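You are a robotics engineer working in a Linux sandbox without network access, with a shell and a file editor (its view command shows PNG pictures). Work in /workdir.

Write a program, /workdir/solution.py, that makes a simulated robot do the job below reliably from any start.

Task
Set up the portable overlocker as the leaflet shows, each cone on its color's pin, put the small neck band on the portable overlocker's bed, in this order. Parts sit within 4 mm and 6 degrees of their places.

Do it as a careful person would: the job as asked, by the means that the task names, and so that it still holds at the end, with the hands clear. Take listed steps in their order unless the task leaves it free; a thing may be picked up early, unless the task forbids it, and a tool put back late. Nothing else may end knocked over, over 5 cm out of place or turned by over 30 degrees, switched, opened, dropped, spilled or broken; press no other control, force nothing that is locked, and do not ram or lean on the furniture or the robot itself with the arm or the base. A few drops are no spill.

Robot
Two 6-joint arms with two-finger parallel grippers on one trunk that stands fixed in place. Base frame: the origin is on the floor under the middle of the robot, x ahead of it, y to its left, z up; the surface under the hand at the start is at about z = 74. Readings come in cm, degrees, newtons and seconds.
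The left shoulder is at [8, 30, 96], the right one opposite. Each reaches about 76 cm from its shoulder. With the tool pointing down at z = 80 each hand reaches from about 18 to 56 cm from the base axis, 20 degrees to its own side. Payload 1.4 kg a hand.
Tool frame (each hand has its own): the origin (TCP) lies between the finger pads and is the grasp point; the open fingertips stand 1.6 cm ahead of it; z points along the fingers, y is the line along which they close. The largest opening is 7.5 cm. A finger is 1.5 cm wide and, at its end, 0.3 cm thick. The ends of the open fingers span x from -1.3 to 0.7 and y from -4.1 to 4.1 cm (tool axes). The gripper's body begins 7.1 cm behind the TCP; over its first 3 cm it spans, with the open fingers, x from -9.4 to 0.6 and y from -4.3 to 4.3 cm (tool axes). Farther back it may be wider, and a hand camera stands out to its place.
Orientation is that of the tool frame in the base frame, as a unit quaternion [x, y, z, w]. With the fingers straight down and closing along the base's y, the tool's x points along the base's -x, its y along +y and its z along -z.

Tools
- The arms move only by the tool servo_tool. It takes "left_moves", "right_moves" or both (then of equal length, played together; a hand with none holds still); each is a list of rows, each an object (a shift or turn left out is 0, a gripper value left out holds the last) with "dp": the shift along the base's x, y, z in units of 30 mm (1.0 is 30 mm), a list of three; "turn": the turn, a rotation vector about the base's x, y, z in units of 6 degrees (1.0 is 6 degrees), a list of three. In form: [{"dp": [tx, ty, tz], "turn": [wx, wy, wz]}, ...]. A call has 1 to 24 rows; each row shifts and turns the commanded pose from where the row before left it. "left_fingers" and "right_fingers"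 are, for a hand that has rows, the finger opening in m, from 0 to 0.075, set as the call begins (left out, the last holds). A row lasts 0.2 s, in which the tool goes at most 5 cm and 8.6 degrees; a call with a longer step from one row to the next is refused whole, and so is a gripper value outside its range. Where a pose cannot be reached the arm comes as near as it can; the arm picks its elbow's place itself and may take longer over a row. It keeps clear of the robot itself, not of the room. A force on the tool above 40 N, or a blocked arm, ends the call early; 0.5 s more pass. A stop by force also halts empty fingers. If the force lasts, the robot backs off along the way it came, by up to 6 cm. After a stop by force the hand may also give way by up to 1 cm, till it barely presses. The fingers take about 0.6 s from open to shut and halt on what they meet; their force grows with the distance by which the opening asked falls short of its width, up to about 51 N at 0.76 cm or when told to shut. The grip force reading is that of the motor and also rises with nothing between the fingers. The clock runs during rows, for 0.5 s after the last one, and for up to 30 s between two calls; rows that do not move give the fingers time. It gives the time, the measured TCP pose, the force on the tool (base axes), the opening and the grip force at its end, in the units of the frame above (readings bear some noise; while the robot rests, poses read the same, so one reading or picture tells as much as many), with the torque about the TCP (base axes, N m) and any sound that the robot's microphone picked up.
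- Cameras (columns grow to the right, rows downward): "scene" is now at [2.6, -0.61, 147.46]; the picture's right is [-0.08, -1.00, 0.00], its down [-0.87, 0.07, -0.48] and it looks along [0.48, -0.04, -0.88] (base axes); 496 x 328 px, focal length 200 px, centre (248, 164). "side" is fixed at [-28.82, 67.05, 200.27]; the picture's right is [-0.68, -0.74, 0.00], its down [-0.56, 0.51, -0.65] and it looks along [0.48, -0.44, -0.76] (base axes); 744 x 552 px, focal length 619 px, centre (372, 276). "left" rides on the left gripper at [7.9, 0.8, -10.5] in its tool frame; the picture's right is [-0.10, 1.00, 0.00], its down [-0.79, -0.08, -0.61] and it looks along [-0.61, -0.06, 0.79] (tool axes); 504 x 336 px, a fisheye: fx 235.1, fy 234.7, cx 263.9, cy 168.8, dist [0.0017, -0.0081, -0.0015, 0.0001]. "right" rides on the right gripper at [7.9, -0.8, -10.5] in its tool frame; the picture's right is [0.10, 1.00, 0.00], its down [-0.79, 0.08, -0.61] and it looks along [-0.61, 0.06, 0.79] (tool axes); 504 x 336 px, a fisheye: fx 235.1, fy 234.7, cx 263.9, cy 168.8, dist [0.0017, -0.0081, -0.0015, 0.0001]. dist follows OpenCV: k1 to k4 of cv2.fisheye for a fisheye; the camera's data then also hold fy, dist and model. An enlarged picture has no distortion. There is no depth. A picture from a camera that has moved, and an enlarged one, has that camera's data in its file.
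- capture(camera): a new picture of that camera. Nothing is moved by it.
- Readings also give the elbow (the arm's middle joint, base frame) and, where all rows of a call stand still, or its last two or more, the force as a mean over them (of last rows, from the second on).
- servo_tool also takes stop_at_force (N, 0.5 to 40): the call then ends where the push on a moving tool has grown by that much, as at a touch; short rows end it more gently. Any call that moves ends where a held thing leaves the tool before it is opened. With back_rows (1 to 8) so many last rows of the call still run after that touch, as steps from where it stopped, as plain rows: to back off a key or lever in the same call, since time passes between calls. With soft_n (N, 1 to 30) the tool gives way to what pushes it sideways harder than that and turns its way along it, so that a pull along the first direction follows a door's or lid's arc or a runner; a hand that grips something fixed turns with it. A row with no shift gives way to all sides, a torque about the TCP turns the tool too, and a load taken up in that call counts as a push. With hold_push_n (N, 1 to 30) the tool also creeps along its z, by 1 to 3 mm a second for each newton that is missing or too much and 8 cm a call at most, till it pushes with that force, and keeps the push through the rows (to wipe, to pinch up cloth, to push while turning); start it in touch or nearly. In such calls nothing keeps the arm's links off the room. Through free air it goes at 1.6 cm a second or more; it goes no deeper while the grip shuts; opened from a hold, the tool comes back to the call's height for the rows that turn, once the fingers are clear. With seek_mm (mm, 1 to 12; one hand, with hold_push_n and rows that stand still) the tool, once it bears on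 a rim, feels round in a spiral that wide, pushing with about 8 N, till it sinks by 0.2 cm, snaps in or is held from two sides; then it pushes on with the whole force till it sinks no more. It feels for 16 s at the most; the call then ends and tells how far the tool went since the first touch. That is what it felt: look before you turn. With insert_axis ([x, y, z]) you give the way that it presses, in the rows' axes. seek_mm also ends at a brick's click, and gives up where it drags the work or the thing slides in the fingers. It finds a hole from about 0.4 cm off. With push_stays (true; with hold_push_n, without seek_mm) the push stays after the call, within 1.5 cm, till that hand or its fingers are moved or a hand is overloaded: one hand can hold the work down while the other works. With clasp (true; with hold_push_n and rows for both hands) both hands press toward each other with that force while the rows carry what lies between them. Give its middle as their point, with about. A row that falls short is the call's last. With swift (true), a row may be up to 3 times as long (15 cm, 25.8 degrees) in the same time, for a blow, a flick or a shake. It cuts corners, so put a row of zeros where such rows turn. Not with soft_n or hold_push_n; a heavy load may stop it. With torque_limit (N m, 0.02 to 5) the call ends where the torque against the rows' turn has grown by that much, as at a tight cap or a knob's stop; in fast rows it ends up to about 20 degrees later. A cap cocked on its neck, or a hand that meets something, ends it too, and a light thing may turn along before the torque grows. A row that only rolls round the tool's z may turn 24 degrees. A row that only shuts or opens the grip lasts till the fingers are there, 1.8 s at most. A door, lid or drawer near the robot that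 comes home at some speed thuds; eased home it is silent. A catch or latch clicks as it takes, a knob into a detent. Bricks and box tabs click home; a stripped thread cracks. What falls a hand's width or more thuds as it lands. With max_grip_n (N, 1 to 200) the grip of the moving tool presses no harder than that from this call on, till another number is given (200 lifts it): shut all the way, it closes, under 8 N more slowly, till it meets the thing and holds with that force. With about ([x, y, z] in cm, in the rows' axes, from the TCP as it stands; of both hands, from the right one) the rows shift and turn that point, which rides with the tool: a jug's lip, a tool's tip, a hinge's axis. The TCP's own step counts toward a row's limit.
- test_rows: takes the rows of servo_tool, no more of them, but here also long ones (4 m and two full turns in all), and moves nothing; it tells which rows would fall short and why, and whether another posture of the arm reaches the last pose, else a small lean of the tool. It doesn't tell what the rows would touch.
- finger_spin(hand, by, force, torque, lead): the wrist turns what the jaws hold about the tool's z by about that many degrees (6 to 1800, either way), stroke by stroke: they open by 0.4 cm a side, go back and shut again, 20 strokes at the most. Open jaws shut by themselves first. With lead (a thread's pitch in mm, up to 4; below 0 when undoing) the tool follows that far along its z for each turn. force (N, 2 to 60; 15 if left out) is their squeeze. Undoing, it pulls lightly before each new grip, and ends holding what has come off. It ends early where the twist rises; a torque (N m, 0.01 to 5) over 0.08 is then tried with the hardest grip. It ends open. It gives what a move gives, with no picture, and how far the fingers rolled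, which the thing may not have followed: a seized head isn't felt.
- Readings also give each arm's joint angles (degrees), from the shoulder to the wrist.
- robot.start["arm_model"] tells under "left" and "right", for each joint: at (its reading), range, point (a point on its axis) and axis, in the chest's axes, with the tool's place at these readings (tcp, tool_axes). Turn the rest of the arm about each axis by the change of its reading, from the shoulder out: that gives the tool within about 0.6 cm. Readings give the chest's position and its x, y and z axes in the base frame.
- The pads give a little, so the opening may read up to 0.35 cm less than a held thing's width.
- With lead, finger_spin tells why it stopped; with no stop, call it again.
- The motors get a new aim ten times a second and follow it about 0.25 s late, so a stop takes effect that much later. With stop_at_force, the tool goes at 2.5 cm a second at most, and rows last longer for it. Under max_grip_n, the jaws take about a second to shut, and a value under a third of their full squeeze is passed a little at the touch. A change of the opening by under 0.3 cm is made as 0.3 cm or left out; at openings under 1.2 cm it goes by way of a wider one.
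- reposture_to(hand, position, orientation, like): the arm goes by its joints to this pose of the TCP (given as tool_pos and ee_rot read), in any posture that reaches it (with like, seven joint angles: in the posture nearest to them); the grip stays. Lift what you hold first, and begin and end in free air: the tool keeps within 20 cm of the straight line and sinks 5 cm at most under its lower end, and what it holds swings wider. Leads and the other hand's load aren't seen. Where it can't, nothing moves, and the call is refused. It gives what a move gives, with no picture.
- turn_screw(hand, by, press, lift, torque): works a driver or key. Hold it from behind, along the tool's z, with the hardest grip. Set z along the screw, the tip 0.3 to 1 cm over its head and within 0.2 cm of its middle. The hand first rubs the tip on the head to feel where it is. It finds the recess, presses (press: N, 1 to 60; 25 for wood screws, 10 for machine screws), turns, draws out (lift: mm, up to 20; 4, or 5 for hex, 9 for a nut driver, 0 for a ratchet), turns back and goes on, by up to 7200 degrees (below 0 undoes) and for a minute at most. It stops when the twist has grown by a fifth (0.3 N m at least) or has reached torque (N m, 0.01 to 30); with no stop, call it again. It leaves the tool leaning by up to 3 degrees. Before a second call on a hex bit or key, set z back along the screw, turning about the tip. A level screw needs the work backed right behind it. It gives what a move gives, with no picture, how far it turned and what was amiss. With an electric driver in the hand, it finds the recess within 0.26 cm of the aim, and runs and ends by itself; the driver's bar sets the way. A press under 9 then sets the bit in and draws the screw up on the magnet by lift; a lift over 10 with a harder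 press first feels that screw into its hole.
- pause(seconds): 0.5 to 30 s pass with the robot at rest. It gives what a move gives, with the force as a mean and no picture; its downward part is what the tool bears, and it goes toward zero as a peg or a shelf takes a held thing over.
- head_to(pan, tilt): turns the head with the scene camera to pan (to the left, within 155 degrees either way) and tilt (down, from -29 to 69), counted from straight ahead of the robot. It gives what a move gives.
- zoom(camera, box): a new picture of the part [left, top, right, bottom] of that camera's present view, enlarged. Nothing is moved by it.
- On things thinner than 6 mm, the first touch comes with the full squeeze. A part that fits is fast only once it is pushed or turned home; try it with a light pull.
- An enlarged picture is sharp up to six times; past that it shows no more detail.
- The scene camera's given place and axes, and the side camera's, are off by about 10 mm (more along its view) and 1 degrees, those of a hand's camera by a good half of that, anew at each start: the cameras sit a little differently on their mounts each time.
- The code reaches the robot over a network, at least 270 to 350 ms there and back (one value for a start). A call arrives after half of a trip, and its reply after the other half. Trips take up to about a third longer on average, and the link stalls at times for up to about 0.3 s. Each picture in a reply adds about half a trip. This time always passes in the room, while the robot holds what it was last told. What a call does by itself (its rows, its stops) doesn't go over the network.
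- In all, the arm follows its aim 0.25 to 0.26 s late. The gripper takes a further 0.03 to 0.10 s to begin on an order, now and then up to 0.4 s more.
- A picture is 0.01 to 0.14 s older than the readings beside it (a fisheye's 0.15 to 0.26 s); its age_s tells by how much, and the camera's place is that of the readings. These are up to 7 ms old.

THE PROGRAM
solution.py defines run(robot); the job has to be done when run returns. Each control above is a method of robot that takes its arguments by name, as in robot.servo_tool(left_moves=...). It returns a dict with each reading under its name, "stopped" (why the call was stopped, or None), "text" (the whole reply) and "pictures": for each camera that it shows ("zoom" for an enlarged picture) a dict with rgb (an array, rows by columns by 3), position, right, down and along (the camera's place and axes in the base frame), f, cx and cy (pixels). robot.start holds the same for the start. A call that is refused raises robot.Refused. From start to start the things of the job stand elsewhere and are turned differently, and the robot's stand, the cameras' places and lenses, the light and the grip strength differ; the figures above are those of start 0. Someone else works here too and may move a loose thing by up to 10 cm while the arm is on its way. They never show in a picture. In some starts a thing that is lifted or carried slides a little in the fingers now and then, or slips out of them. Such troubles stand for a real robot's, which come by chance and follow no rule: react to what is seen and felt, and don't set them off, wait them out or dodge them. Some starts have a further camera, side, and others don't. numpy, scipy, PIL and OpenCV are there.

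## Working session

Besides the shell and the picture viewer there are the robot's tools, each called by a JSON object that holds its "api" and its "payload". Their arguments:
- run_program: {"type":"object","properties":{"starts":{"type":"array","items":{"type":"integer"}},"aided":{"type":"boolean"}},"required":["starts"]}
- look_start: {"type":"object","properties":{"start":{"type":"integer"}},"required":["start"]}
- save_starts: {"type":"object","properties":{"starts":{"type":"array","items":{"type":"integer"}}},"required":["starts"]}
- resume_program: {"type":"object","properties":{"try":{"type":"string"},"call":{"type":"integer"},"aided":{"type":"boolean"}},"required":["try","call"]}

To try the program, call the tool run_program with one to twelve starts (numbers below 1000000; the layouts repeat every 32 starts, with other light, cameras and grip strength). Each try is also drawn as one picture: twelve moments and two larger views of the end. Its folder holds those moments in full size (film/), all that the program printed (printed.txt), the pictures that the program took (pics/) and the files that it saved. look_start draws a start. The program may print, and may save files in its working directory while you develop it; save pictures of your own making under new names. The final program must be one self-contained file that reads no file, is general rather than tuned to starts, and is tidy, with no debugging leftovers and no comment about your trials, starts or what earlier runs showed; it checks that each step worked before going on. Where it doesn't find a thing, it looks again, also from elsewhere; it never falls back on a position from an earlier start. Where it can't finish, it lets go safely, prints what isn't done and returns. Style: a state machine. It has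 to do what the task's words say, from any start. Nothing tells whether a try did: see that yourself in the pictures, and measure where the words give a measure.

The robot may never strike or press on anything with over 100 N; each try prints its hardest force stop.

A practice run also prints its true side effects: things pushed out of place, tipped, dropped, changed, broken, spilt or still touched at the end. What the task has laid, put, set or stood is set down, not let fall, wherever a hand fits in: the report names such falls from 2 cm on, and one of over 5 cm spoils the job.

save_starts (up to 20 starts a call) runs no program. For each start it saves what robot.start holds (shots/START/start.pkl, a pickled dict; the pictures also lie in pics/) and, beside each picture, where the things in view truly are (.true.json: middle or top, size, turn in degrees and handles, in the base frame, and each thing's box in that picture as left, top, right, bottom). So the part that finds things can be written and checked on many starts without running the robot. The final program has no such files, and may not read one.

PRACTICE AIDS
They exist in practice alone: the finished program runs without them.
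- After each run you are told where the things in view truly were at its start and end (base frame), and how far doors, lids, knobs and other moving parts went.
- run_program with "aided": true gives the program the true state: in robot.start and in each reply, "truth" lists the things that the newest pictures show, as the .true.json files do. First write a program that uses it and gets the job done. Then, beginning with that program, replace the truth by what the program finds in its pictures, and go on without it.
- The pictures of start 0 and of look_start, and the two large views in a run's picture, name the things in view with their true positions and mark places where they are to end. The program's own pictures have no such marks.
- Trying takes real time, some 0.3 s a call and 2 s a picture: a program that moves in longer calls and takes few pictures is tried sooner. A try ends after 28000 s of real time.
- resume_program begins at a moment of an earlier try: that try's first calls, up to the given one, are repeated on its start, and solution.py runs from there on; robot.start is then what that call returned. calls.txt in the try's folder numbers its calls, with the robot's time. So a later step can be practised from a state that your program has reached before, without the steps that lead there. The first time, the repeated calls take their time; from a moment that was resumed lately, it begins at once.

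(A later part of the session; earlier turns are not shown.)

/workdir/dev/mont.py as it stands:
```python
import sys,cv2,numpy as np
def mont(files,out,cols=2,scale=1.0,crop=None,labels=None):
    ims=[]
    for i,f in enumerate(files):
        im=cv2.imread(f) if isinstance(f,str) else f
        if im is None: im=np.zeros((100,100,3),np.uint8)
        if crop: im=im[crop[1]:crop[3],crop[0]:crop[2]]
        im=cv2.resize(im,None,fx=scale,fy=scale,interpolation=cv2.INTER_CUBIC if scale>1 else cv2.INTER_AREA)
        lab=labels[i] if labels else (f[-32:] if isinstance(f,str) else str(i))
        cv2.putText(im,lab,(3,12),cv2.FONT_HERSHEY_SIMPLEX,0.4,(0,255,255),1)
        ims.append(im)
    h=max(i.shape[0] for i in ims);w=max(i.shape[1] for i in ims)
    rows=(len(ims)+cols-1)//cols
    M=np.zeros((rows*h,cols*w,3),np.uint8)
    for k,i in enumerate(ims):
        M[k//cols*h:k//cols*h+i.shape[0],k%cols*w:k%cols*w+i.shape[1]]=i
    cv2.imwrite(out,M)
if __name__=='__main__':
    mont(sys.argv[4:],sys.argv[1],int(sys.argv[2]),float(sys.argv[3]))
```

{"api": "run_program", "payload": {"starts": [233,234,236,215,223,229]}}

```text
start 233: the program ran to its end; ended at 247 s after 127 calls; force stops 0; side effects: none; picture: runs/087_start233/film.png
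truly, at the start (base frame, cm): cone holder middle [22.5, 37.8, 76.5], turned 90.0 degrees; thread cone middle [57.1, 36.5, 79.6], turned -113.0 degrees; cone holder middle [22.5, 29.2, 76.5], turned 90.0 degrees; thread cone middle [37.5, 38.0, 80.4], turned 90.0 degrees; cone holder middle [27.2, 46.3, 75.7], turned 73.0 degrees; thread cone middle [46.5, 38.0, 80.4], turned 90.0 degrees; cone holder middle [29.5, 29.2, 76.5], turned 90.0 degrees; thread cone middle [37.5, 29.0, 80.4], turned 90.0 degrees; thread tree middle [48.6, -37.2, 89.0], turned 2.0 degrees; bed extension middle [48.0, -22.3, 78.4], turned -88.0 degrees; trim catcher middle [48.3, -30.5, 76.8], turned 2.0 degrees; small neck band middle [26.5, -24.3, 74.2], its own corners [[23.0, -32.2, 74.1], [29.6, -32.3, 74.1], [29.9, -32.2, 74.2], [23.3, -32.2, 74.3]], 55% lying open; portable overlocker's bed top [26.7, 1.7, 83.5], turned 0.0 degrees; cone board middle [35.0, 33.5, 75.1], turned -90.0 degrees; fittings board middle [48.3, -29.5, 76.0], turned -88.0 degrees; orange shorts middle [47.5, -49.5, 78.2], its own corners (two of the hem, then the upper outer ends) [[42.7, -46.7, 74.1], [46.1, -55.1, 74.1], [51.3, -51.9, 74.4], [51.2, -47.0, 74.1]], the middle of its top edge [54.9, -47.5, 74.2], 19% lying open
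truly, at the end (base frame, cm): cone holder middle [22.5, 37.8, 76.5], turned 90.0 degrees; thread cone middle [57.1, 36.5, 79.6], turned -113.0 degrees; cone holder middle [22.5, 29.2, 76.5], turned 90.0 degrees; thread cone middle [37.5, 38.0, 80.4], turned 90.0 degrees; cone holder middle [27.2, 46.3, 75.7], turned 73.0 degrees; thread cone middle [46.5, 38.0, 80.4], turned 90.0 degrees; cone holder middle [29.5, 29.2, 76.5], turned 90.0 degrees; thread cone middle [37.5, 29.0, 80.4], turned 90.0 degrees; thread tree middle [48.6, -37.2, 89.0], turned 2.0 degrees; bed extension middle [24.7, 1.7, 79.8], turned 0.0 degrees; trim catcher middle [48.3, -30.5, 76.8], turned 2.0 degrees; small neck band middle [26.5, 1.0, 83.7], its own corners [[23.0, -6.8, 83.6], [29.6, -6.9, 83.6], [30.0, -6.7, 83.7], [23.4, -6.9, 83.8]], 54% lying open; portable overlocker's bed top [26.7, 1.7, 83.5], turned 0.0 degrees
band 120: dx -0.2 dy -0.5 yaw 0 over -1.2
all done
real 191s, cpu 29s, 127 calls, 424 MB

start 234: the program ran to its end; ended at 313 s after 171 calls; force stops 0; side effects: none; picture: runs/087_start234/film.png
truly, at the start (base frame, cm): cone holder middle [32.5, 27.8, 76.5], turned 90.0 degrees; thread cone middle [66.7, 22.1, 79.6], turned 160.0 degrees; cone holder middle [32.5, 19.2, 76.5], turned 90.0 degrees; thread cone middle [47.5, 28.0, 80.4], turned 90.0 degrees; cone holder middle [35.0, 36.8, 75.7], turned 87.0 degrees; thread cone middle [55.0, 18.3, 80.4], turned -24.0 degrees; cone holder middle [39.5, 19.2, 76.5], turned 90.0 degrees; thread cone middle [46.9, 20.1, 80.4], turned 179.0 degrees; thread tree middle [55.5, -46.8, 89.0], turned 1.0 degrees; bed extension middle [55.2, -31.8, 78.4], turned -89.0 degrees; trim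 catcher middle [55.4, -40.0, 76.8], turned 1.0 degrees; small neck band middle [36.5, -34.3, 74.2], its own corners [[33.0, -42.2, 74.1], [39.6, -42.3, 74.1], [39.9, -42.2, 74.2], [33.3, -42.2, 74.3]], 55% lying open; portable overlocker's bed top [36.7, -8.3, 83.5], turned 0.0 degrees; cone board middle [45.0, 23.5, 75.1], turned -90.0 degrees; grey cardigan middle [59.5, 45.9, 76.8], its own corners (two of the hem, then the upper outer ends) [[60.3, 53.3, 74.3], [66.5, 38.0, 74.3], [59.4, 40.4, 74.5], [53.8, 46.1, 74.2]], the middle of its top edge [65.3, 48.6, 74.2], 16% lying open; orange shorts middle [57.5, -59.5, 78.2], its own corners (two of the hem, then the upper outer ends) [[52.7, -56.7, 74.1], [56.1, -65.1, 74.1], [61.3, -61.9, 74.4], [61.2, -57.0, 74.1]], the middle of its top edge [64.9, -57.5, 74.2], 19% lying open
truly, at the end (base frame, cm): cone holder middle [32.5, 27.8, 76.5], turned 90.0 degrees; thread cone middle [66.7, 22.1, 79.6], turned 160.0 degrees; cone holder middle [32.5, 19.2, 76.5], turned 90.0 degrees; thread cone middle [47.5, 28.0, 80.4], turned 90.0 degrees; cone holder middle [35.0, 36.8, 75.7], turned 87.0 degrees; thread cone middle [55.0, 18.3, 80.4], turned -24.0 degrees; cone holder middle [39.5, 19.2, 76.5], turned 90.0 degrees; thread cone middle [46.9, 20.1, 80.4], turned 179.0 degrees; thread tree middle [55.5, -46.8, 89.0], turned 1.0 degrees; bed extension middle [34.7, -8.4, 79.8], turned 0.0 degrees; trim catcher middle [55.4, -40.0, 76.8], turned 1.0 degrees; small neck band middle [35.9, -8.4, 84.0], its own corners [[35.8, 0.1, 83.6], [29.6, -2.2, 83.2], [31.7, -1.5, 83.7], [38.1, -0.1, 83.6]], 59% lying open; portable overlocker's bed top [36.7, -8.3, 83.5], turned 0.0 degrees
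band 130: dx -1.8 dy -0.0 yaw 16 over 2.5
band 146: dx -1.0 dy -0.0 yaw 12 over 1.2
band 164: dx -0.8 dy -0.0 yaw 12 over 1.0
all done
real 230s, cpu 26s, 171 calls, 416 MB

start 236: the program ran to its end; ended at 235 s after 139 calls; force stops 0; side effects: none; picture: runs/087_start236/film.png
truly, at the start (base frame, cm): cone holder middle [22.5, 37.8, 76.5], turned 90.0 degrees; thread cone middle [46.5, 29.0, 80.4], turned 90.0 degrees; cone holder middle [22.5, 29.2, 76.5], turned 90.0 degrees; thread cone middle [37.5, 38.0, 80.4], turned 90.0 degrees; cone holder middle [31.3, 46.1, 75.7], turned -119.0 degrees; thread cone middle [59.5, 37.3, 76.3], turned 108.0 degrees; cone holder middle [29.5, 29.2, 76.5], turned 90.0 degrees; thread cone middle [38.1, 30.4, 80.4], turned 84.0 degrees; thread tree middle [48.2, -35.8, 89.0], turned 4.0 degrees; bed extension middle [47.3, -20.9, 78.4], turned -86.0 degrees; trim catcher middle [47.8, -29.1, 76.8], turned 4.0 degrees; small neck band middle [26.5, -24.3, 74.2], its own corners [[23.0, -32.2, 74.1], [29.6, -32.3, 74.1], [29.9, -32.2, 74.2], [23.3, -32.2, 74.3]], 55% lying open; portable overlocker's bed top [51.5, -9.8, 83.5], turned 89.0 degrees; fittings board middle [47.7, -28.1, 76.0], turned -86.0 degrees; grey cardigan middle [49.5, 55.9, 76.8], its own corners (two of the hem, then the upper outer ends) [[50.3, 63.3, 74.3], [56.5, 48.0, 74.3], [49.4, 50.4, 74.5], [43.8, 56.1, 74.2]], the middle of its top edge [55.3, 58.6, 74.2], 16% lying open; cone board middle [35.0, 33.5, 75.1], turned -90.0 degrees
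truly, at the end (base frame, cm): cone holder middle [22.5, 37.8, 76.5], turned 90.0 degrees; thread cone middle [46.5, 29.0, 80.4], turned 90.0 degrees; cone holder middle [22.5, 29.2, 76.5], turned 90.0 degrees; thread cone middle [37.5, 38.0, 80.4], turned 90.0 degrees; cone holder middle [31.3, 46.1, 75.7], turned -119.0 degrees; thread cone middle [59.5, 37.3, 76.3], turned 108.0 degrees; cone holder middle [29.5, 29.2, 76.5], turned 90.0 degrees; thread cone middle [38.1, 30.4, 80.4], turned 84.0 degrees; thread tree middle [48.2, -35.8, 89.0], turned 4.0 degrees; bed extension middle [51.4, -11.9, 79.8], turned -91.0 degrees; trim catcher middle [47.8, -29.1, 76.8], turned 4.0 degrees; small neck band middle [51.4, -11.0, 84.2], its own corners [[43.4, -8.9, 83.6], [44.3, -15.4, 83.6], [44.0, -14.6, 83.8], [43.6, -8.0, 83.7]], 52% lying open; portable overlocker's bed top [51.5, -9.8, 83.5], turned 89.0 degrees
band 132: dx -1.3 dy 0.0 yaw 4 over 0.4
all done
real 177s, cpu 23s, 139 calls, 421 MB

start 215: the program ran to its end; ended at 322 s after 174 calls; force stops 0; side effects: none; picture: runs/087_start215/film.png
truly, at the start (base frame, cm): cone holder middle [32.5, 27.8, 76.5], turned 90.0 degrees; thread cone middle [59.3, 18.4, 80.4], turned 103.0 degrees; cone holder middle [32.5, 19.2, 76.5], turned 90.0 degrees; thread cone middle [47.5, 28.0, 80.4], turned 90.0 degrees; cone holder middle [39.6, 32.2, 76.3], turned -43.0 degrees; thread cone middle [56.5, 28.0, 80.4], turned 90.0 degrees; cone holder middle [39.5, 19.2, 76.5], turned 90.0 degrees; thread cone middle [49.2, 18.5, 80.4], turned 13.0 degrees; thread tree middle [55.9, -45.6, 89.0], turned -2.0 degrees; bed extension middle [56.5, -30.6, 78.4], turned -92.0 degrees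; trim catcher middle [56.2, -38.8, 76.8], turned -2.0 degrees; small neck band middle [36.5, -34.3, 74.2], its own corners [[33.0, -42.2, 74.1], [39.6, -42.3, 74.1], [39.9, -42.2, 74.2], [33.3, -42.2, 74.3]], 55% lying open; portable overlocker's bed top [36.7, -8.3, 83.5], turned 0.0 degrees; cone board middle [45.0, 23.5, 75.1], turned -90.0 degrees; grey cardigan middle [59.5, 45.9, 76.8], its own corners (two of the hem, then the upper outer ends) [[60.3, 53.3, 74.3], [66.5, 38.0, 74.3], [59.4, 40.4, 74.5], [53.8, 46.1, 74.2]], the middle of its top edge [65.3, 48.6, 74.2], 16% lying open; orange shorts middle [57.5, -59.5, 78.2], its own corners (two of the hem, then the upper outer ends) [[52.7, -56.7, 74.1], [56.1, -65.1, 74.1], [61.3, -61.9, 74.4], [61.2, -57.0, 74.1]], the middle of its top edge [64.9, -57.5, 74.2], 19% lying open
truly, at the end (base frame, cm): cone holder middle [32.5, 27.8, 76.5], turned 90.0 degrees; thread cone middle [59.3, 18.4, 80.4], turned 103.0 degrees; cone holder middle [32.5, 19.2, 76.5], turned 90.0 degrees; thread cone middle [47.5, 28.0, 80.4], turned 90.0 degrees; cone holder middle [39.6, 32.2, 76.3], turned -43.0 degrees; thread cone middle [56.5, 28.0, 80.4], turned 90.0 degrees; cone holder middle [39.5, 19.2, 76.5], turned 90.0 degrees; thread cone middle [49.2, 18.5, 80.4], turned 13.0 degrees; thread tree middle [55.9, -45.6, 89.0], turned -2.0 degrees; bed extension middle [34.7, -8.3, 79.8], turned 0.0 degrees; trim catcher middle [56.2, -38.8, 76.8], turned -2.0 degrees; small neck band middle [35.2, -8.8, 83.9], its own corners [[35.6, -0.5, 83.6], [29.7, -2.8, 82.6], [29.3, -3.1, 82.4], [34.8, -0.3, 84.2]], 54% lying open; portable overlocker's bed top [36.7, -8.3, 83.5], turned 0.0 degrees
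band 131: dx -1.5 dy -1.0 yaw 20 over 2.7
band 149: dx -1.2 dy -1.0 yaw 20 over 2.4
band 167: dx -1.5 dy -0.5 yaw 20 over 2.7
all done
real 245s, cpu 29s, 174 calls, 420 MB

start 223: the program ran to its end; ended at 331 s after 173 calls; force stops 0; side effects: none; picture: runs/087_start223/film.png
truly, at the start (base frame, cm): cone holder middle [32.6, 28.0, 76.5], turned 90.0 degrees; thread cone middle [60.1, 19.0, 80.4], turned -146.0 degrees; cone holder middle [32.6, 19.4, 76.5], turned 90.0 degrees; thread cone middle [49.2, 30.3, 80.4], turned 104.0 degrees; cone holder middle [39.6, 28.0, 76.5], turned 90.0 degrees; thread cone middle [56.6, 28.1, 80.4], turned 90.0 degrees; cone holder middle [39.6, 19.4, 76.5], turned 90.0 degrees; thread cone middle [47.6, 19.1, 80.4], turned 90.0 degrees; thread tree middle [56.4, -47.2, 89.0], turned -5.0 degrees; bed extension middle [58.7, -32.6, 78.4], turned -95.0 degrees; trim catcher middle [56.9, -40.5, 76.8], turned -5.0 degrees; small neck band middle [36.5, -34.3, 74.2], its own corners [[33.0, -42.2, 74.1], [39.6, -42.3, 74.1], [39.9, -42.2, 74.2], [33.3, -42.2, 74.3]], 55% lying open; portable overlocker's bed top [36.7, -8.3, 83.5], turned 0.0 degrees; cone board middle [45.1, 23.6, 75.1], turned -90.0 degrees; grey cardigan middle [59.5, 45.9, 76.8], its own corners (two of the hem, then the upper outer ends) [[60.3, 53.3, 74.3], [66.5, 38.0, 74.3], [59.4, 40.4, 74.5], [53.8, 46.1, 74.2]], the middle of its top edge [65.3, 48.6, 74.2], 16% lying open; orange shorts middle [57.5, -59.5, 78.2], its own corners (two of the hem, then the upper outer ends) [[52.7, -56.7, 74.1], [56.1, -65.1, 74.1], [61.3, -61.9, 74.4], [61.2, -57.0, 74.1]], the middle of its top edge [64.9, -57.5, 74.2], 19%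 lying open
truly, at the end (base frame, cm): cone holder middle [32.6, 28.0, 76.5], turned 90.0 degrees; thread cone middle [60.1, 19.0, 80.4], turned -146.0 degrees; cone holder middle [32.6, 19.4, 76.5], turned 90.0 degrees; thread cone middle [49.2, 30.3, 80.4], turned 104.0 degrees; cone holder middle [39.6, 28.0, 76.5], turned 90.0 degrees; thread cone middle [56.6, 28.1, 80.4], turned 90.0 degrees; cone holder middle [39.6, 19.4, 76.5], turned 90.0 degrees; thread cone middle [47.6, 19.1, 80.4], turned 90.0 degrees; thread tree middle [56.4, -47.2, 89.0], turned -5.0 degrees; bed extension middle [34.7, -8.4, 79.8], turned 0.0 degrees; trim catcher middle [56.9, -40.5, 76.8], turned -5.0 degrees; small neck band middle [34.4, -8.2, 84.3], its own corners [[38.7, -1.4, 83.6], [32.2, -0.4, 83.6], [31.3, -0.7, 83.4], [37.7, -0.6, 83.6]], 51% lying open; portable overlocker's bed top [36.7, -8.3, 83.5], turned 0.0 degrees
band 127: dx -2.5 dy 0.0 yaw 0 over 1.1
band 146: dx -2.2 dy 0.0 yaw -4 over 1.4
band 166: dx -2.2 dy 0.0 yaw -4 over 1.4
all done
real 237s, cpu 26s, 173 calls, 419 MB

start 229: the program ran to its end; ended at 276 s after 142 calls; force stops 0; side effects: none; picture: runs/087_start229/film.png
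truly, at the start (base frame, cm): cone holder middle [22.2, 17.1, 76.5], turned 91.0 degrees; thread cone middle [46.4, 8.7, 80.4], turned 91.0 degrees; cone holder middle [22.4, 8.5, 76.5], turned 91.0 degrees; thread cone middle [34.5, 16.9, 80.4], turned 16.0 degrees; cone holder middle [35.7, 26.6, 75.7], turned -146.0 degrees; thread cone middle [50.0, 16.8, 80.4], turned 143.0 degrees; cone holder middle [29.4, 8.7, 76.5], turned 91.0 degrees; thread cone middle [37.4, 8.6, 80.4], turned 91.0 degrees; thread tree middle [46.0, -55.6, 89.0], turned 0.0 degrees; bed extension middle [45.9, -40.7, 78.4], turned -90.0 degrees; trim catcher middle [54.1, -48.4, 76.8], turned -165.0 degrees; small neck band middle [26.5, -44.3, 74.2], its own corners [[23.0, -52.2, 74.1], [29.6, -52.3, 74.1], [29.9, -52.2, 74.2], [23.3, -52.2, 74.3]], 55% lying open; portable overlocker's bed top [26.7, -18.3, 83.5], turned 0.0 degrees; grey cardigan middle [49.5, 35.9, 76.8], its own corners (two of the hem, then the upper outer ends) [[50.3, 43.3, 74.3], [56.5, 28.0, 74.3], [49.4, 30.4, 74.5], [43.8, 36.1, 74.2]], the middle of its top edge [55.3, 38.6, 74.2], 16% lying open; cone board middle [34.8, 13.0, 75.1], turned -89.0 degrees; orange shorts middle [47.5, -69.5, 78.2], its own corners (two of the hem, then the upper outer ends) [[42.7, -66.7, 74.1], [46.1, -75.1, 74.1], [51.3, -71.9, 74.4], [51.2, -67.0, 74.1]], the middle of its top edge [54.9, -67.5, 74.2], 19% lying open
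truly, at the end (base frame, cm): cone holder middle [22.2, 17.1, 76.5], turned 91.0 degrees; thread cone middle [46.4, 8.7, 80.4], turned 91.0 degrees; cone holder middle [22.4, 8.5, 76.5], turned 91.0 degrees; thread cone middle [34.5, 16.9, 80.4], turned 16.0 degrees; cone holder middle [35.7, 26.6, 75.7], turned -146.0 degrees; thread cone middle [50.0, 16.8, 80.4], turned 143.0 degrees; cone holder middle [29.4, 8.7, 76.5], turned 91.0 degrees; thread cone middle [37.4, 8.6, 80.4], turned 91.0 degrees; thread tree middle [46.0, -55.6, 89.0], turned 0.0 degrees; bed extension middle [24.7, -18.3, 79.8], turned 0.0 degrees; trim catcher middle [54.1, -48.4, 76.8], turned -165.0 degrees; small neck band middle [27.2, -17.9, 84.0], its own corners [[34.5, -13.2, 83.6], [28.8, -10.0, 83.6], [23.5, -9.7, 83.6], [30.1, -10.3, 83.7]], 65% lying open; portable overlocker's bed top [26.7, -18.3, 83.5], turned 0.0 degrees
band 135: dx -0.3 dy 0.5 yaw -4 over -0.6
all done
real 214s, cpu 31s, 142 calls, 424 MB
```

```bash
cd /workdir && for s in 215 223 234; do echo == $s; grep -A40 TIDY runs/087_start$s/log.txt | cut -c1-150 | head -26; done; for s in 215 223 234; do ls runs/087_start$s/pics | grep -E "right.png" | tail -6 | sed "s|^|runs/087_start$s/pics/|"; done > tmp/l.txt; python dev/mont.py tmp/m.png 6 0.62 $(cat tmp/l.txt)
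```

```text
== 215
[131|245|182] == TIDY neck band
[132|248|183]   slide 3 7.5 None [-17.09 -38.47  58.65] 7.45 [-0.6, -0.8, 2.3]
[134|253|186]   slide 19 None None [-13.23 -17.13  18.67] 7.45 [-1.2, -1.5, 0.7]
[138|259|190]   slide 5 None None [-13.11 -15.72  12.23] 7.45 [-0.6, -0.3, 1.7]
[139|264|194]   slide 20 None 3 [-13.13 -15.73  11.16] 7.42 [0.8, 0.4, 5.0]
[140|267|197]   slide 11 None 3 [-13.13 -15.73  11.16] 7.42 [0.8, 1.0, 4.6]
[141|269|199]   slide 3 5.8 None [-13.02 -15.64  11.12] 5.89 [-1.9, -1.6, 2.9]
[143|272|204]   slide 10 None 2 [-12.56 -15.67  11.27] 5.8 [-6.0, -3.2, 4.1]
[145|274|207]   slide 3 7.5 None [-13.18 -15.69  11.41] 7.45 [-8.0, -1.5, 8.1]
[147|277|210]   slide 6 None None [-11.42 -16.25  17.72] 7.51 [0.1, 0.1, -2.0]
[147|277|210] == CHECK neck band
[149|282|214] == TIDY neck band
[150|284|214]   slide 3 7.5 None [-17.09 -38.56  58.59] 7.51 [1.4, 1.0, 2.1]
[152|290|217]   slide 19 None None [-12.94 -17.06  18.65] 7.51 [-2.8, -1.6, -0.8]
[156|296|221]   slide 5 None None [-12.99 -15.69  12.33] 7.51 [-0.8, -1.3, 0.7]
[157|300|224]   slide 20 None 3 [-13.07 -15.72  11.13] 7.48 [0.6, -0.5, 5.0]
[158|303|226]   slide 10 None 3 [-13.06 -15.72  11.13] 7.48 [-1.1, -0.6, 5.5]
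[159|305|228]   slide 3 5.8 None [-12.94 -15.69  11.1 ] 5.86 [-1.2, -2.1, 6.0]
[161|307|231] STOPPED stopped in row 5 (right hand): the held thing left the tool; the commanded pose is now the measured one
[161|307|231]   slide 10 None 2 [-12.84 -15.75  11.19] 5.8 [2.8, 1.5, 2.4]
[163|309|234]   slide 3 7.5 None [-13.54 -15.8   11.28] 7.45 [-2.1, 1.5, 5.6]
[165|312|237]   slide 6 None None [-13.04 -16.84  17.79] 7.48 [-0.8, 0.2, -2.6]
[165|312|237] == CHECK neck band
[174|317|245] survey M [48.36  8.39 74.  ] -0.6 lost [] heaps 3
== 223
[127|249|176] == TIDY neck band
[128|252|176]   slide 3 7.5 None [-16.05 -38.6   55.95] 7.37 [-0.4, -0.9, 0.1]
[130|257|180]   slide 19 None None [-13.52 -18.15  18.83] 7.37 [-1.1, -1.2, 0.6]
[134|263|183]   slide 5 None None [-13.54 -16.43  12.23] 7.37 [0.2, 0.4, 0.6]
[135|264|184]   slide 1 None None [-13.53 -16.73  12.09] 7.37 [-1.7, -0.8, 0.5]
[136|269|186]   slide 20 None 3 [-13.5  -16.69  11.21] 7.37 [0.6, 1.6, 5.4]
[137|273|188]   slide 13 None 3 [-13.5  -16.69  11.21] 7.37 [0.8, 0.0, 4.9]
[138|274|189]   slide 3 5.8 None [-13.12 -16.62  11.12] 5.78 [-1.1, -1.7, 3.4]
[140|278|194]   slide 10 None 2 [-12.59 -16.89  11.32] 5.74 [-6.3, -2.0, 4.4]
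[142|280|197]   slide 3 7.5 None [-12.83 -17.04  11.4 ] 7.45 [-3.6, 1.9, 6.7]
[144|283|199]   slide 6 None None [-11.75 -18.26  17.84] 7.49 [-0.4, 0.9, -2.5]
[144|283|199] == CHECK neck band
[146|288|203] == TIDY neck band
[147|290|204]   slide 3 7.5 None [-15.93 -38.66  55.88] 7.49 [-1.0, 0.8, -1.3]
[149|296|207]   slide 19 None None [-13.42 -18.48  18.93] 7.49 [1.6, 0.2, 1.1]
[155|304|213]   slide 5 None None [-13.31 -17.12  12.29] 7.49 [-0.9, -0.5, 0.8]
[156|308|215]   slide 20 None 3 [-13.32 -17.17  11.2 ] 7.49 [1.1, 0.9, 5.1]
[157|312|217]   slide 11 None 3 [-13.32 -17.17  11.2 ] 7.49 [1.1, 0.0, 4.2]
[158|313|219]   slide 3 5.8 None [-13.12 -17.04  11.18] 5.78 [-1.5, -1.4, 2.8]
[160|317|222]   slide 10 None 2 [-12.45 -17.43  11.3 ] 5.78 [-5.9, -0.5, 5.0]
[162|319|226]   slide 3 7.5 None [-13.1  -17.48  11.48] 7.41 [-6.7, 1.9, 9.1]
[164|321|229]   slide 6 None None [-11.5  -18.79  17.86] 7.45 [0.1, -0.6, -2.0]
[164|321|229] == CHECK neck band
[173|326|237] survey M [47.91 11.71 74.  ] -0.0 lost [] heaps 3
== 234
[130|238|166] == TIDY neck band
[131|241|167]   slide 3 7.5 None [-16.76 -38.15  57.69] 7.39 [0.0, 0.2, -1.9]
[133|246|170]   slide 21 None None [-13.52 -16.1   18.69] 7.39 [1.6, 0.1, 1.5]
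[135|250|172]   slide 5 None None [-13.17 -14.86  12.3 ] 7.39 [0.5, -0.4, 1.2]
[136|255|175]   slide 20 None 3 [-13.17 -14.96  11.13] 7.37 [0.3, 0.1, 5.5]
[137|258|179]   slide 11 None 3 [-13.17 -14.96  11.13] 7.37 [-1.2, -0.6, 4.8]
[138|260|181]   slide 3 5.8 None [-13.01 -14.87  11.13] 5.78 [0.9, 0.6, 4.1]
[140|263|186]   slide 10 None 2 [-12.13 -15.11  11.27] 5.76 [-5.3, -1.1, 4.6]
[142|266|188]   slide 3 7.5 None [-12.33 -15.18  11.31] 7.47 [-2.1, 1.5, 7.1]
[144|268|190]   slide 6 None None [-11.43 -16.43  17.73] 7.5 [0.2, -0.6, -2.3]
[144|268|190] == CHECK neck band
[146|273|194] == TIDY neck band
[147|275|195]   slide 3 7.5 None [-16.73 -38.31  57.77] 7.5 [-0.2, 0.0, -2.6]
[149|281|198]   slide 19 None None [-12.43 -16.56  18.62] 7.5 [0.2, -0.2, 2.2]
[153|286|202]   slide 5 None None [-12.22 -15.22  12.28] 7.5 [0.2, -0.9, 1.9]
[154|291|205]   slide 20 None 3 [-12.28 -15.24  11.11] 7.49 [-0.8, 1.1, 4.8]
[155|294|209]   slide 11 None 3 [-12.28 -15.25  11.11] 7.5 [0.2, 0.1, 4.3]
[156|296|211]   slide 3 5.8 None [-12.51 -15.33  11.14] 5.76 [-4.1, -2.3, 5.5]
[158|299|217]   slide 10 None 2 [-11.56 -15.52  11.21] 5.76 [-5.3, -1.3, 3.7]
[160|301|220]   slide 3 7.5 None [-11.23 -15.5   11.26] 7.47 [-1.5, -0.2, 2.4]
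[162|304|222]   slide 6 None None [-10.99 -16.58  17.79] 7.45 [2.4, 2.7, -1.7]
[162|304|222] == CHECK neck band
[171|309|230] survey M [46.28 10.   74.  ] -0.0 lost [] heaps 3
```

View /workdir/tmp/m.png

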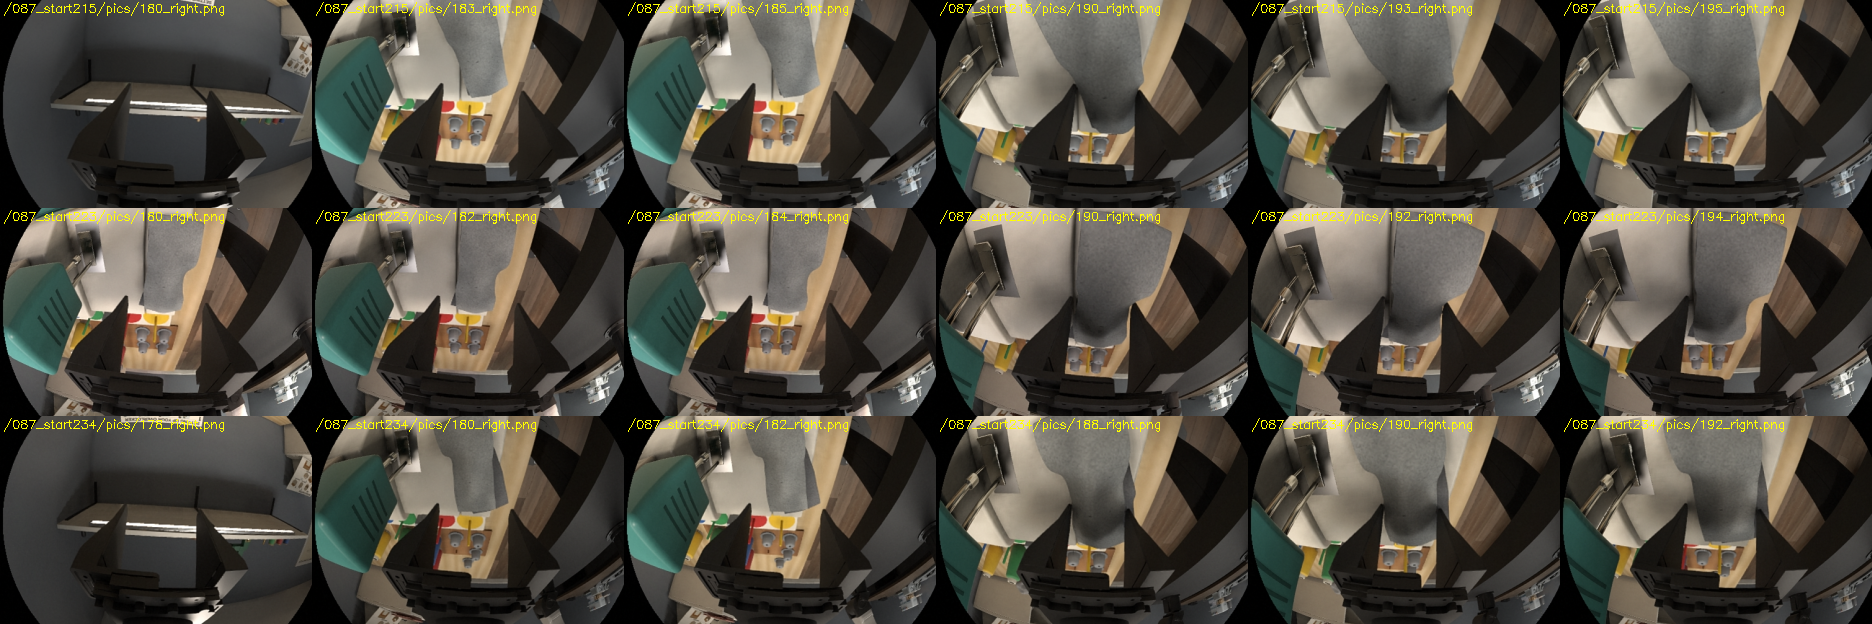

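```bash
cd /workdir && md5sum solution.py tmp/solution_085.py && wc -l solution.py tmp/solution_085.py && ls src tmp/src_085 && diff -r src tmp/src_085 | head -300
```

```text
d660fd3f04c2b5189873e28c48818522  solution.py
a3da2d28ca6c19d79c1c26252a7d3143  tmp/solution_085.py
  3065 solution.py
  2843 tmp/solution_085.py
  5908 total
src:
a_math.py
b_shapes.py
c_vision.py
d_models.py
e_arm.py
f_parts.py
g_plan.py
h_survey.py
i_robot.py
j_bench.py
k_skills.py
l_job.py

tmp/src_085:
a_math.py
b_shapes.py
c_vision.py
d_models.py
e_arm.py
f_parts.py
g_plan.py
h_survey.py
i_robot.py
j_bench.py
k_skills.py
l_job.py
diff -r src/d_models.py tmp/src_085/d_models.py
8c8
< MACHINE_MIDDLE, TRAY, BED_EDGE = np.array([0, -12, 5.0]), (9.66, -29.7), -15.85
---
> MACHINE_MIDDLE, TRAY = np.array([0, -12, 5.0]), (9.66, -29.7)
diff -r src/k_skills.py tmp/src_085/k_skills.py
328c328
<         """Whether and how the cloth lies on the bed, where it makes a patch of its size that is darker than the white top."""
---
>         """Whether the cloth lies on the bed, where it makes a patch of its size that is darker than the white top."""
330,334c330,335
<         points = np.array(list(product(np.arange(-15.5, -4.4, 0.25), np.arange(-26, -7.9, 0.25), [BED_TOP + 0.2])))
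<         picture = self.head_look(self.machine.pose(points.mean(0)))
<         shade = Picture.sample(picture.value, picture.project(self.machine.pose(points)))
<         dark, size = shade < 0.86 * np.percentile(shade, 90), np.ptp(part.kind.skin, axis=0)[:2]
<         if dark.sum() * 0.25 ** 2 < 0.68 * size.prod():
---
>         x, y = np.meshgrid(np.arange(-15.5, -4.4, 0.25), np.arange(-26, -7.9, 0.25))
>         points = self.machine.pose(np.dstack([x, y, 0 * x + BED_TOP + 0.2]))
>         picture = self.head_look(points.mean((0, 1)))
>         shade = Picture.sample(picture.value, picture.project(points))
>         area = (shade < 0.86 * np.percentile(shade, 90)).sum() * 0.25 ** 2
>         if area < 0.68 * np.prod(np.ptp(part.kind.skin, axis=0)[:2]):
336,361c337
<             return False
<         poses = (upright((x, y, BED_TOP), yaw)
<                  for x, y, yaw in product(np.arange(-15, -8, 0.25), np.arange(-19, -14.9, 0.5), range(70, 111, 4)))
<         best = max(poses, key=lambda pose: (2 * dark - 1) @ (np.abs(pose.local(points)[:, :2]) < size / 2).all(1))
<         part.pose = self.machine.pose @ best
<         return True
< 
<     def overhang(self, part):
<         """How far the cloth reaches over the bed's free edge."""
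<         return BED_EDGE - self.machine.pose.local(part.pose(part.kind.skin))[:, 0].min()
< 
<     def slide(self, part, arm, site, goal):
<         """Takes cloth loosely between the fingers, nearer its outer end if it lies askew, and slides it to the goal."""
<         spot = np.clip(0.12 * wrap(part.pose.yaw - goal.yaw), -2, 2) * X
<         start, end = (site.tool.shifted(pose(spot) - goal.p) for pose in (part.pose, goal))
<         arm.fingers(MAX_OPENING)
<         self.go(arm, start.shifted(site.way))
<         self.hand_look(arm)
<         arm.exit = arm.tool
<         if arm.settle(start.shifted(0.6 * Z)):
<             arm.creep(2.5, 3)
<             arm.fingers(5.8)
<             rows = [row_of(np.r_[(end.p - arm.tool.p) * (X + Y) / 10, 0, 0, 0])] * 10
<             arm.send(rows, hold_push_n=2, insert_axis=[0, 0, -1])
<             arm.fingers(MAX_OPENING)
<         self.let_go(part, arm, site.way)
---
>         return part.pose is not None
diff -r src/l_job.py tmp/src_085/l_job.py
35c35
<                       'CHECK TIDY RECOVER PUT_AWAY GIVE_UP END')
---
>                       'CHECK RECOVER PUT_AWAY GIVE_UP END')
49c49
<         self.setbacks_in_hand = self.tidyings = 0
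---
>         self.setbacks_in_hand = 0
186,187d185
<         if part.kind.soft and hands.overhang(part) > 0.6 and self.leg.final and self.tidyings < 2:
<             return State.TIDY
192,201d189
< 
<     def tidy(self):
<         """Slides cloth that hangs over the bed's edge further in; where the hand cannot get there, it stays as it lies."""
<         self.tidyings += 1
<         try:
<             self.hands.slide(self.part, self.leg.arm, self.leg.place, self.goal)
<         except Setback as trouble:
<             print('setback:', trouble)
<             self.hands.withdraw(self.leg.arm)
<         return State.CHECK
```

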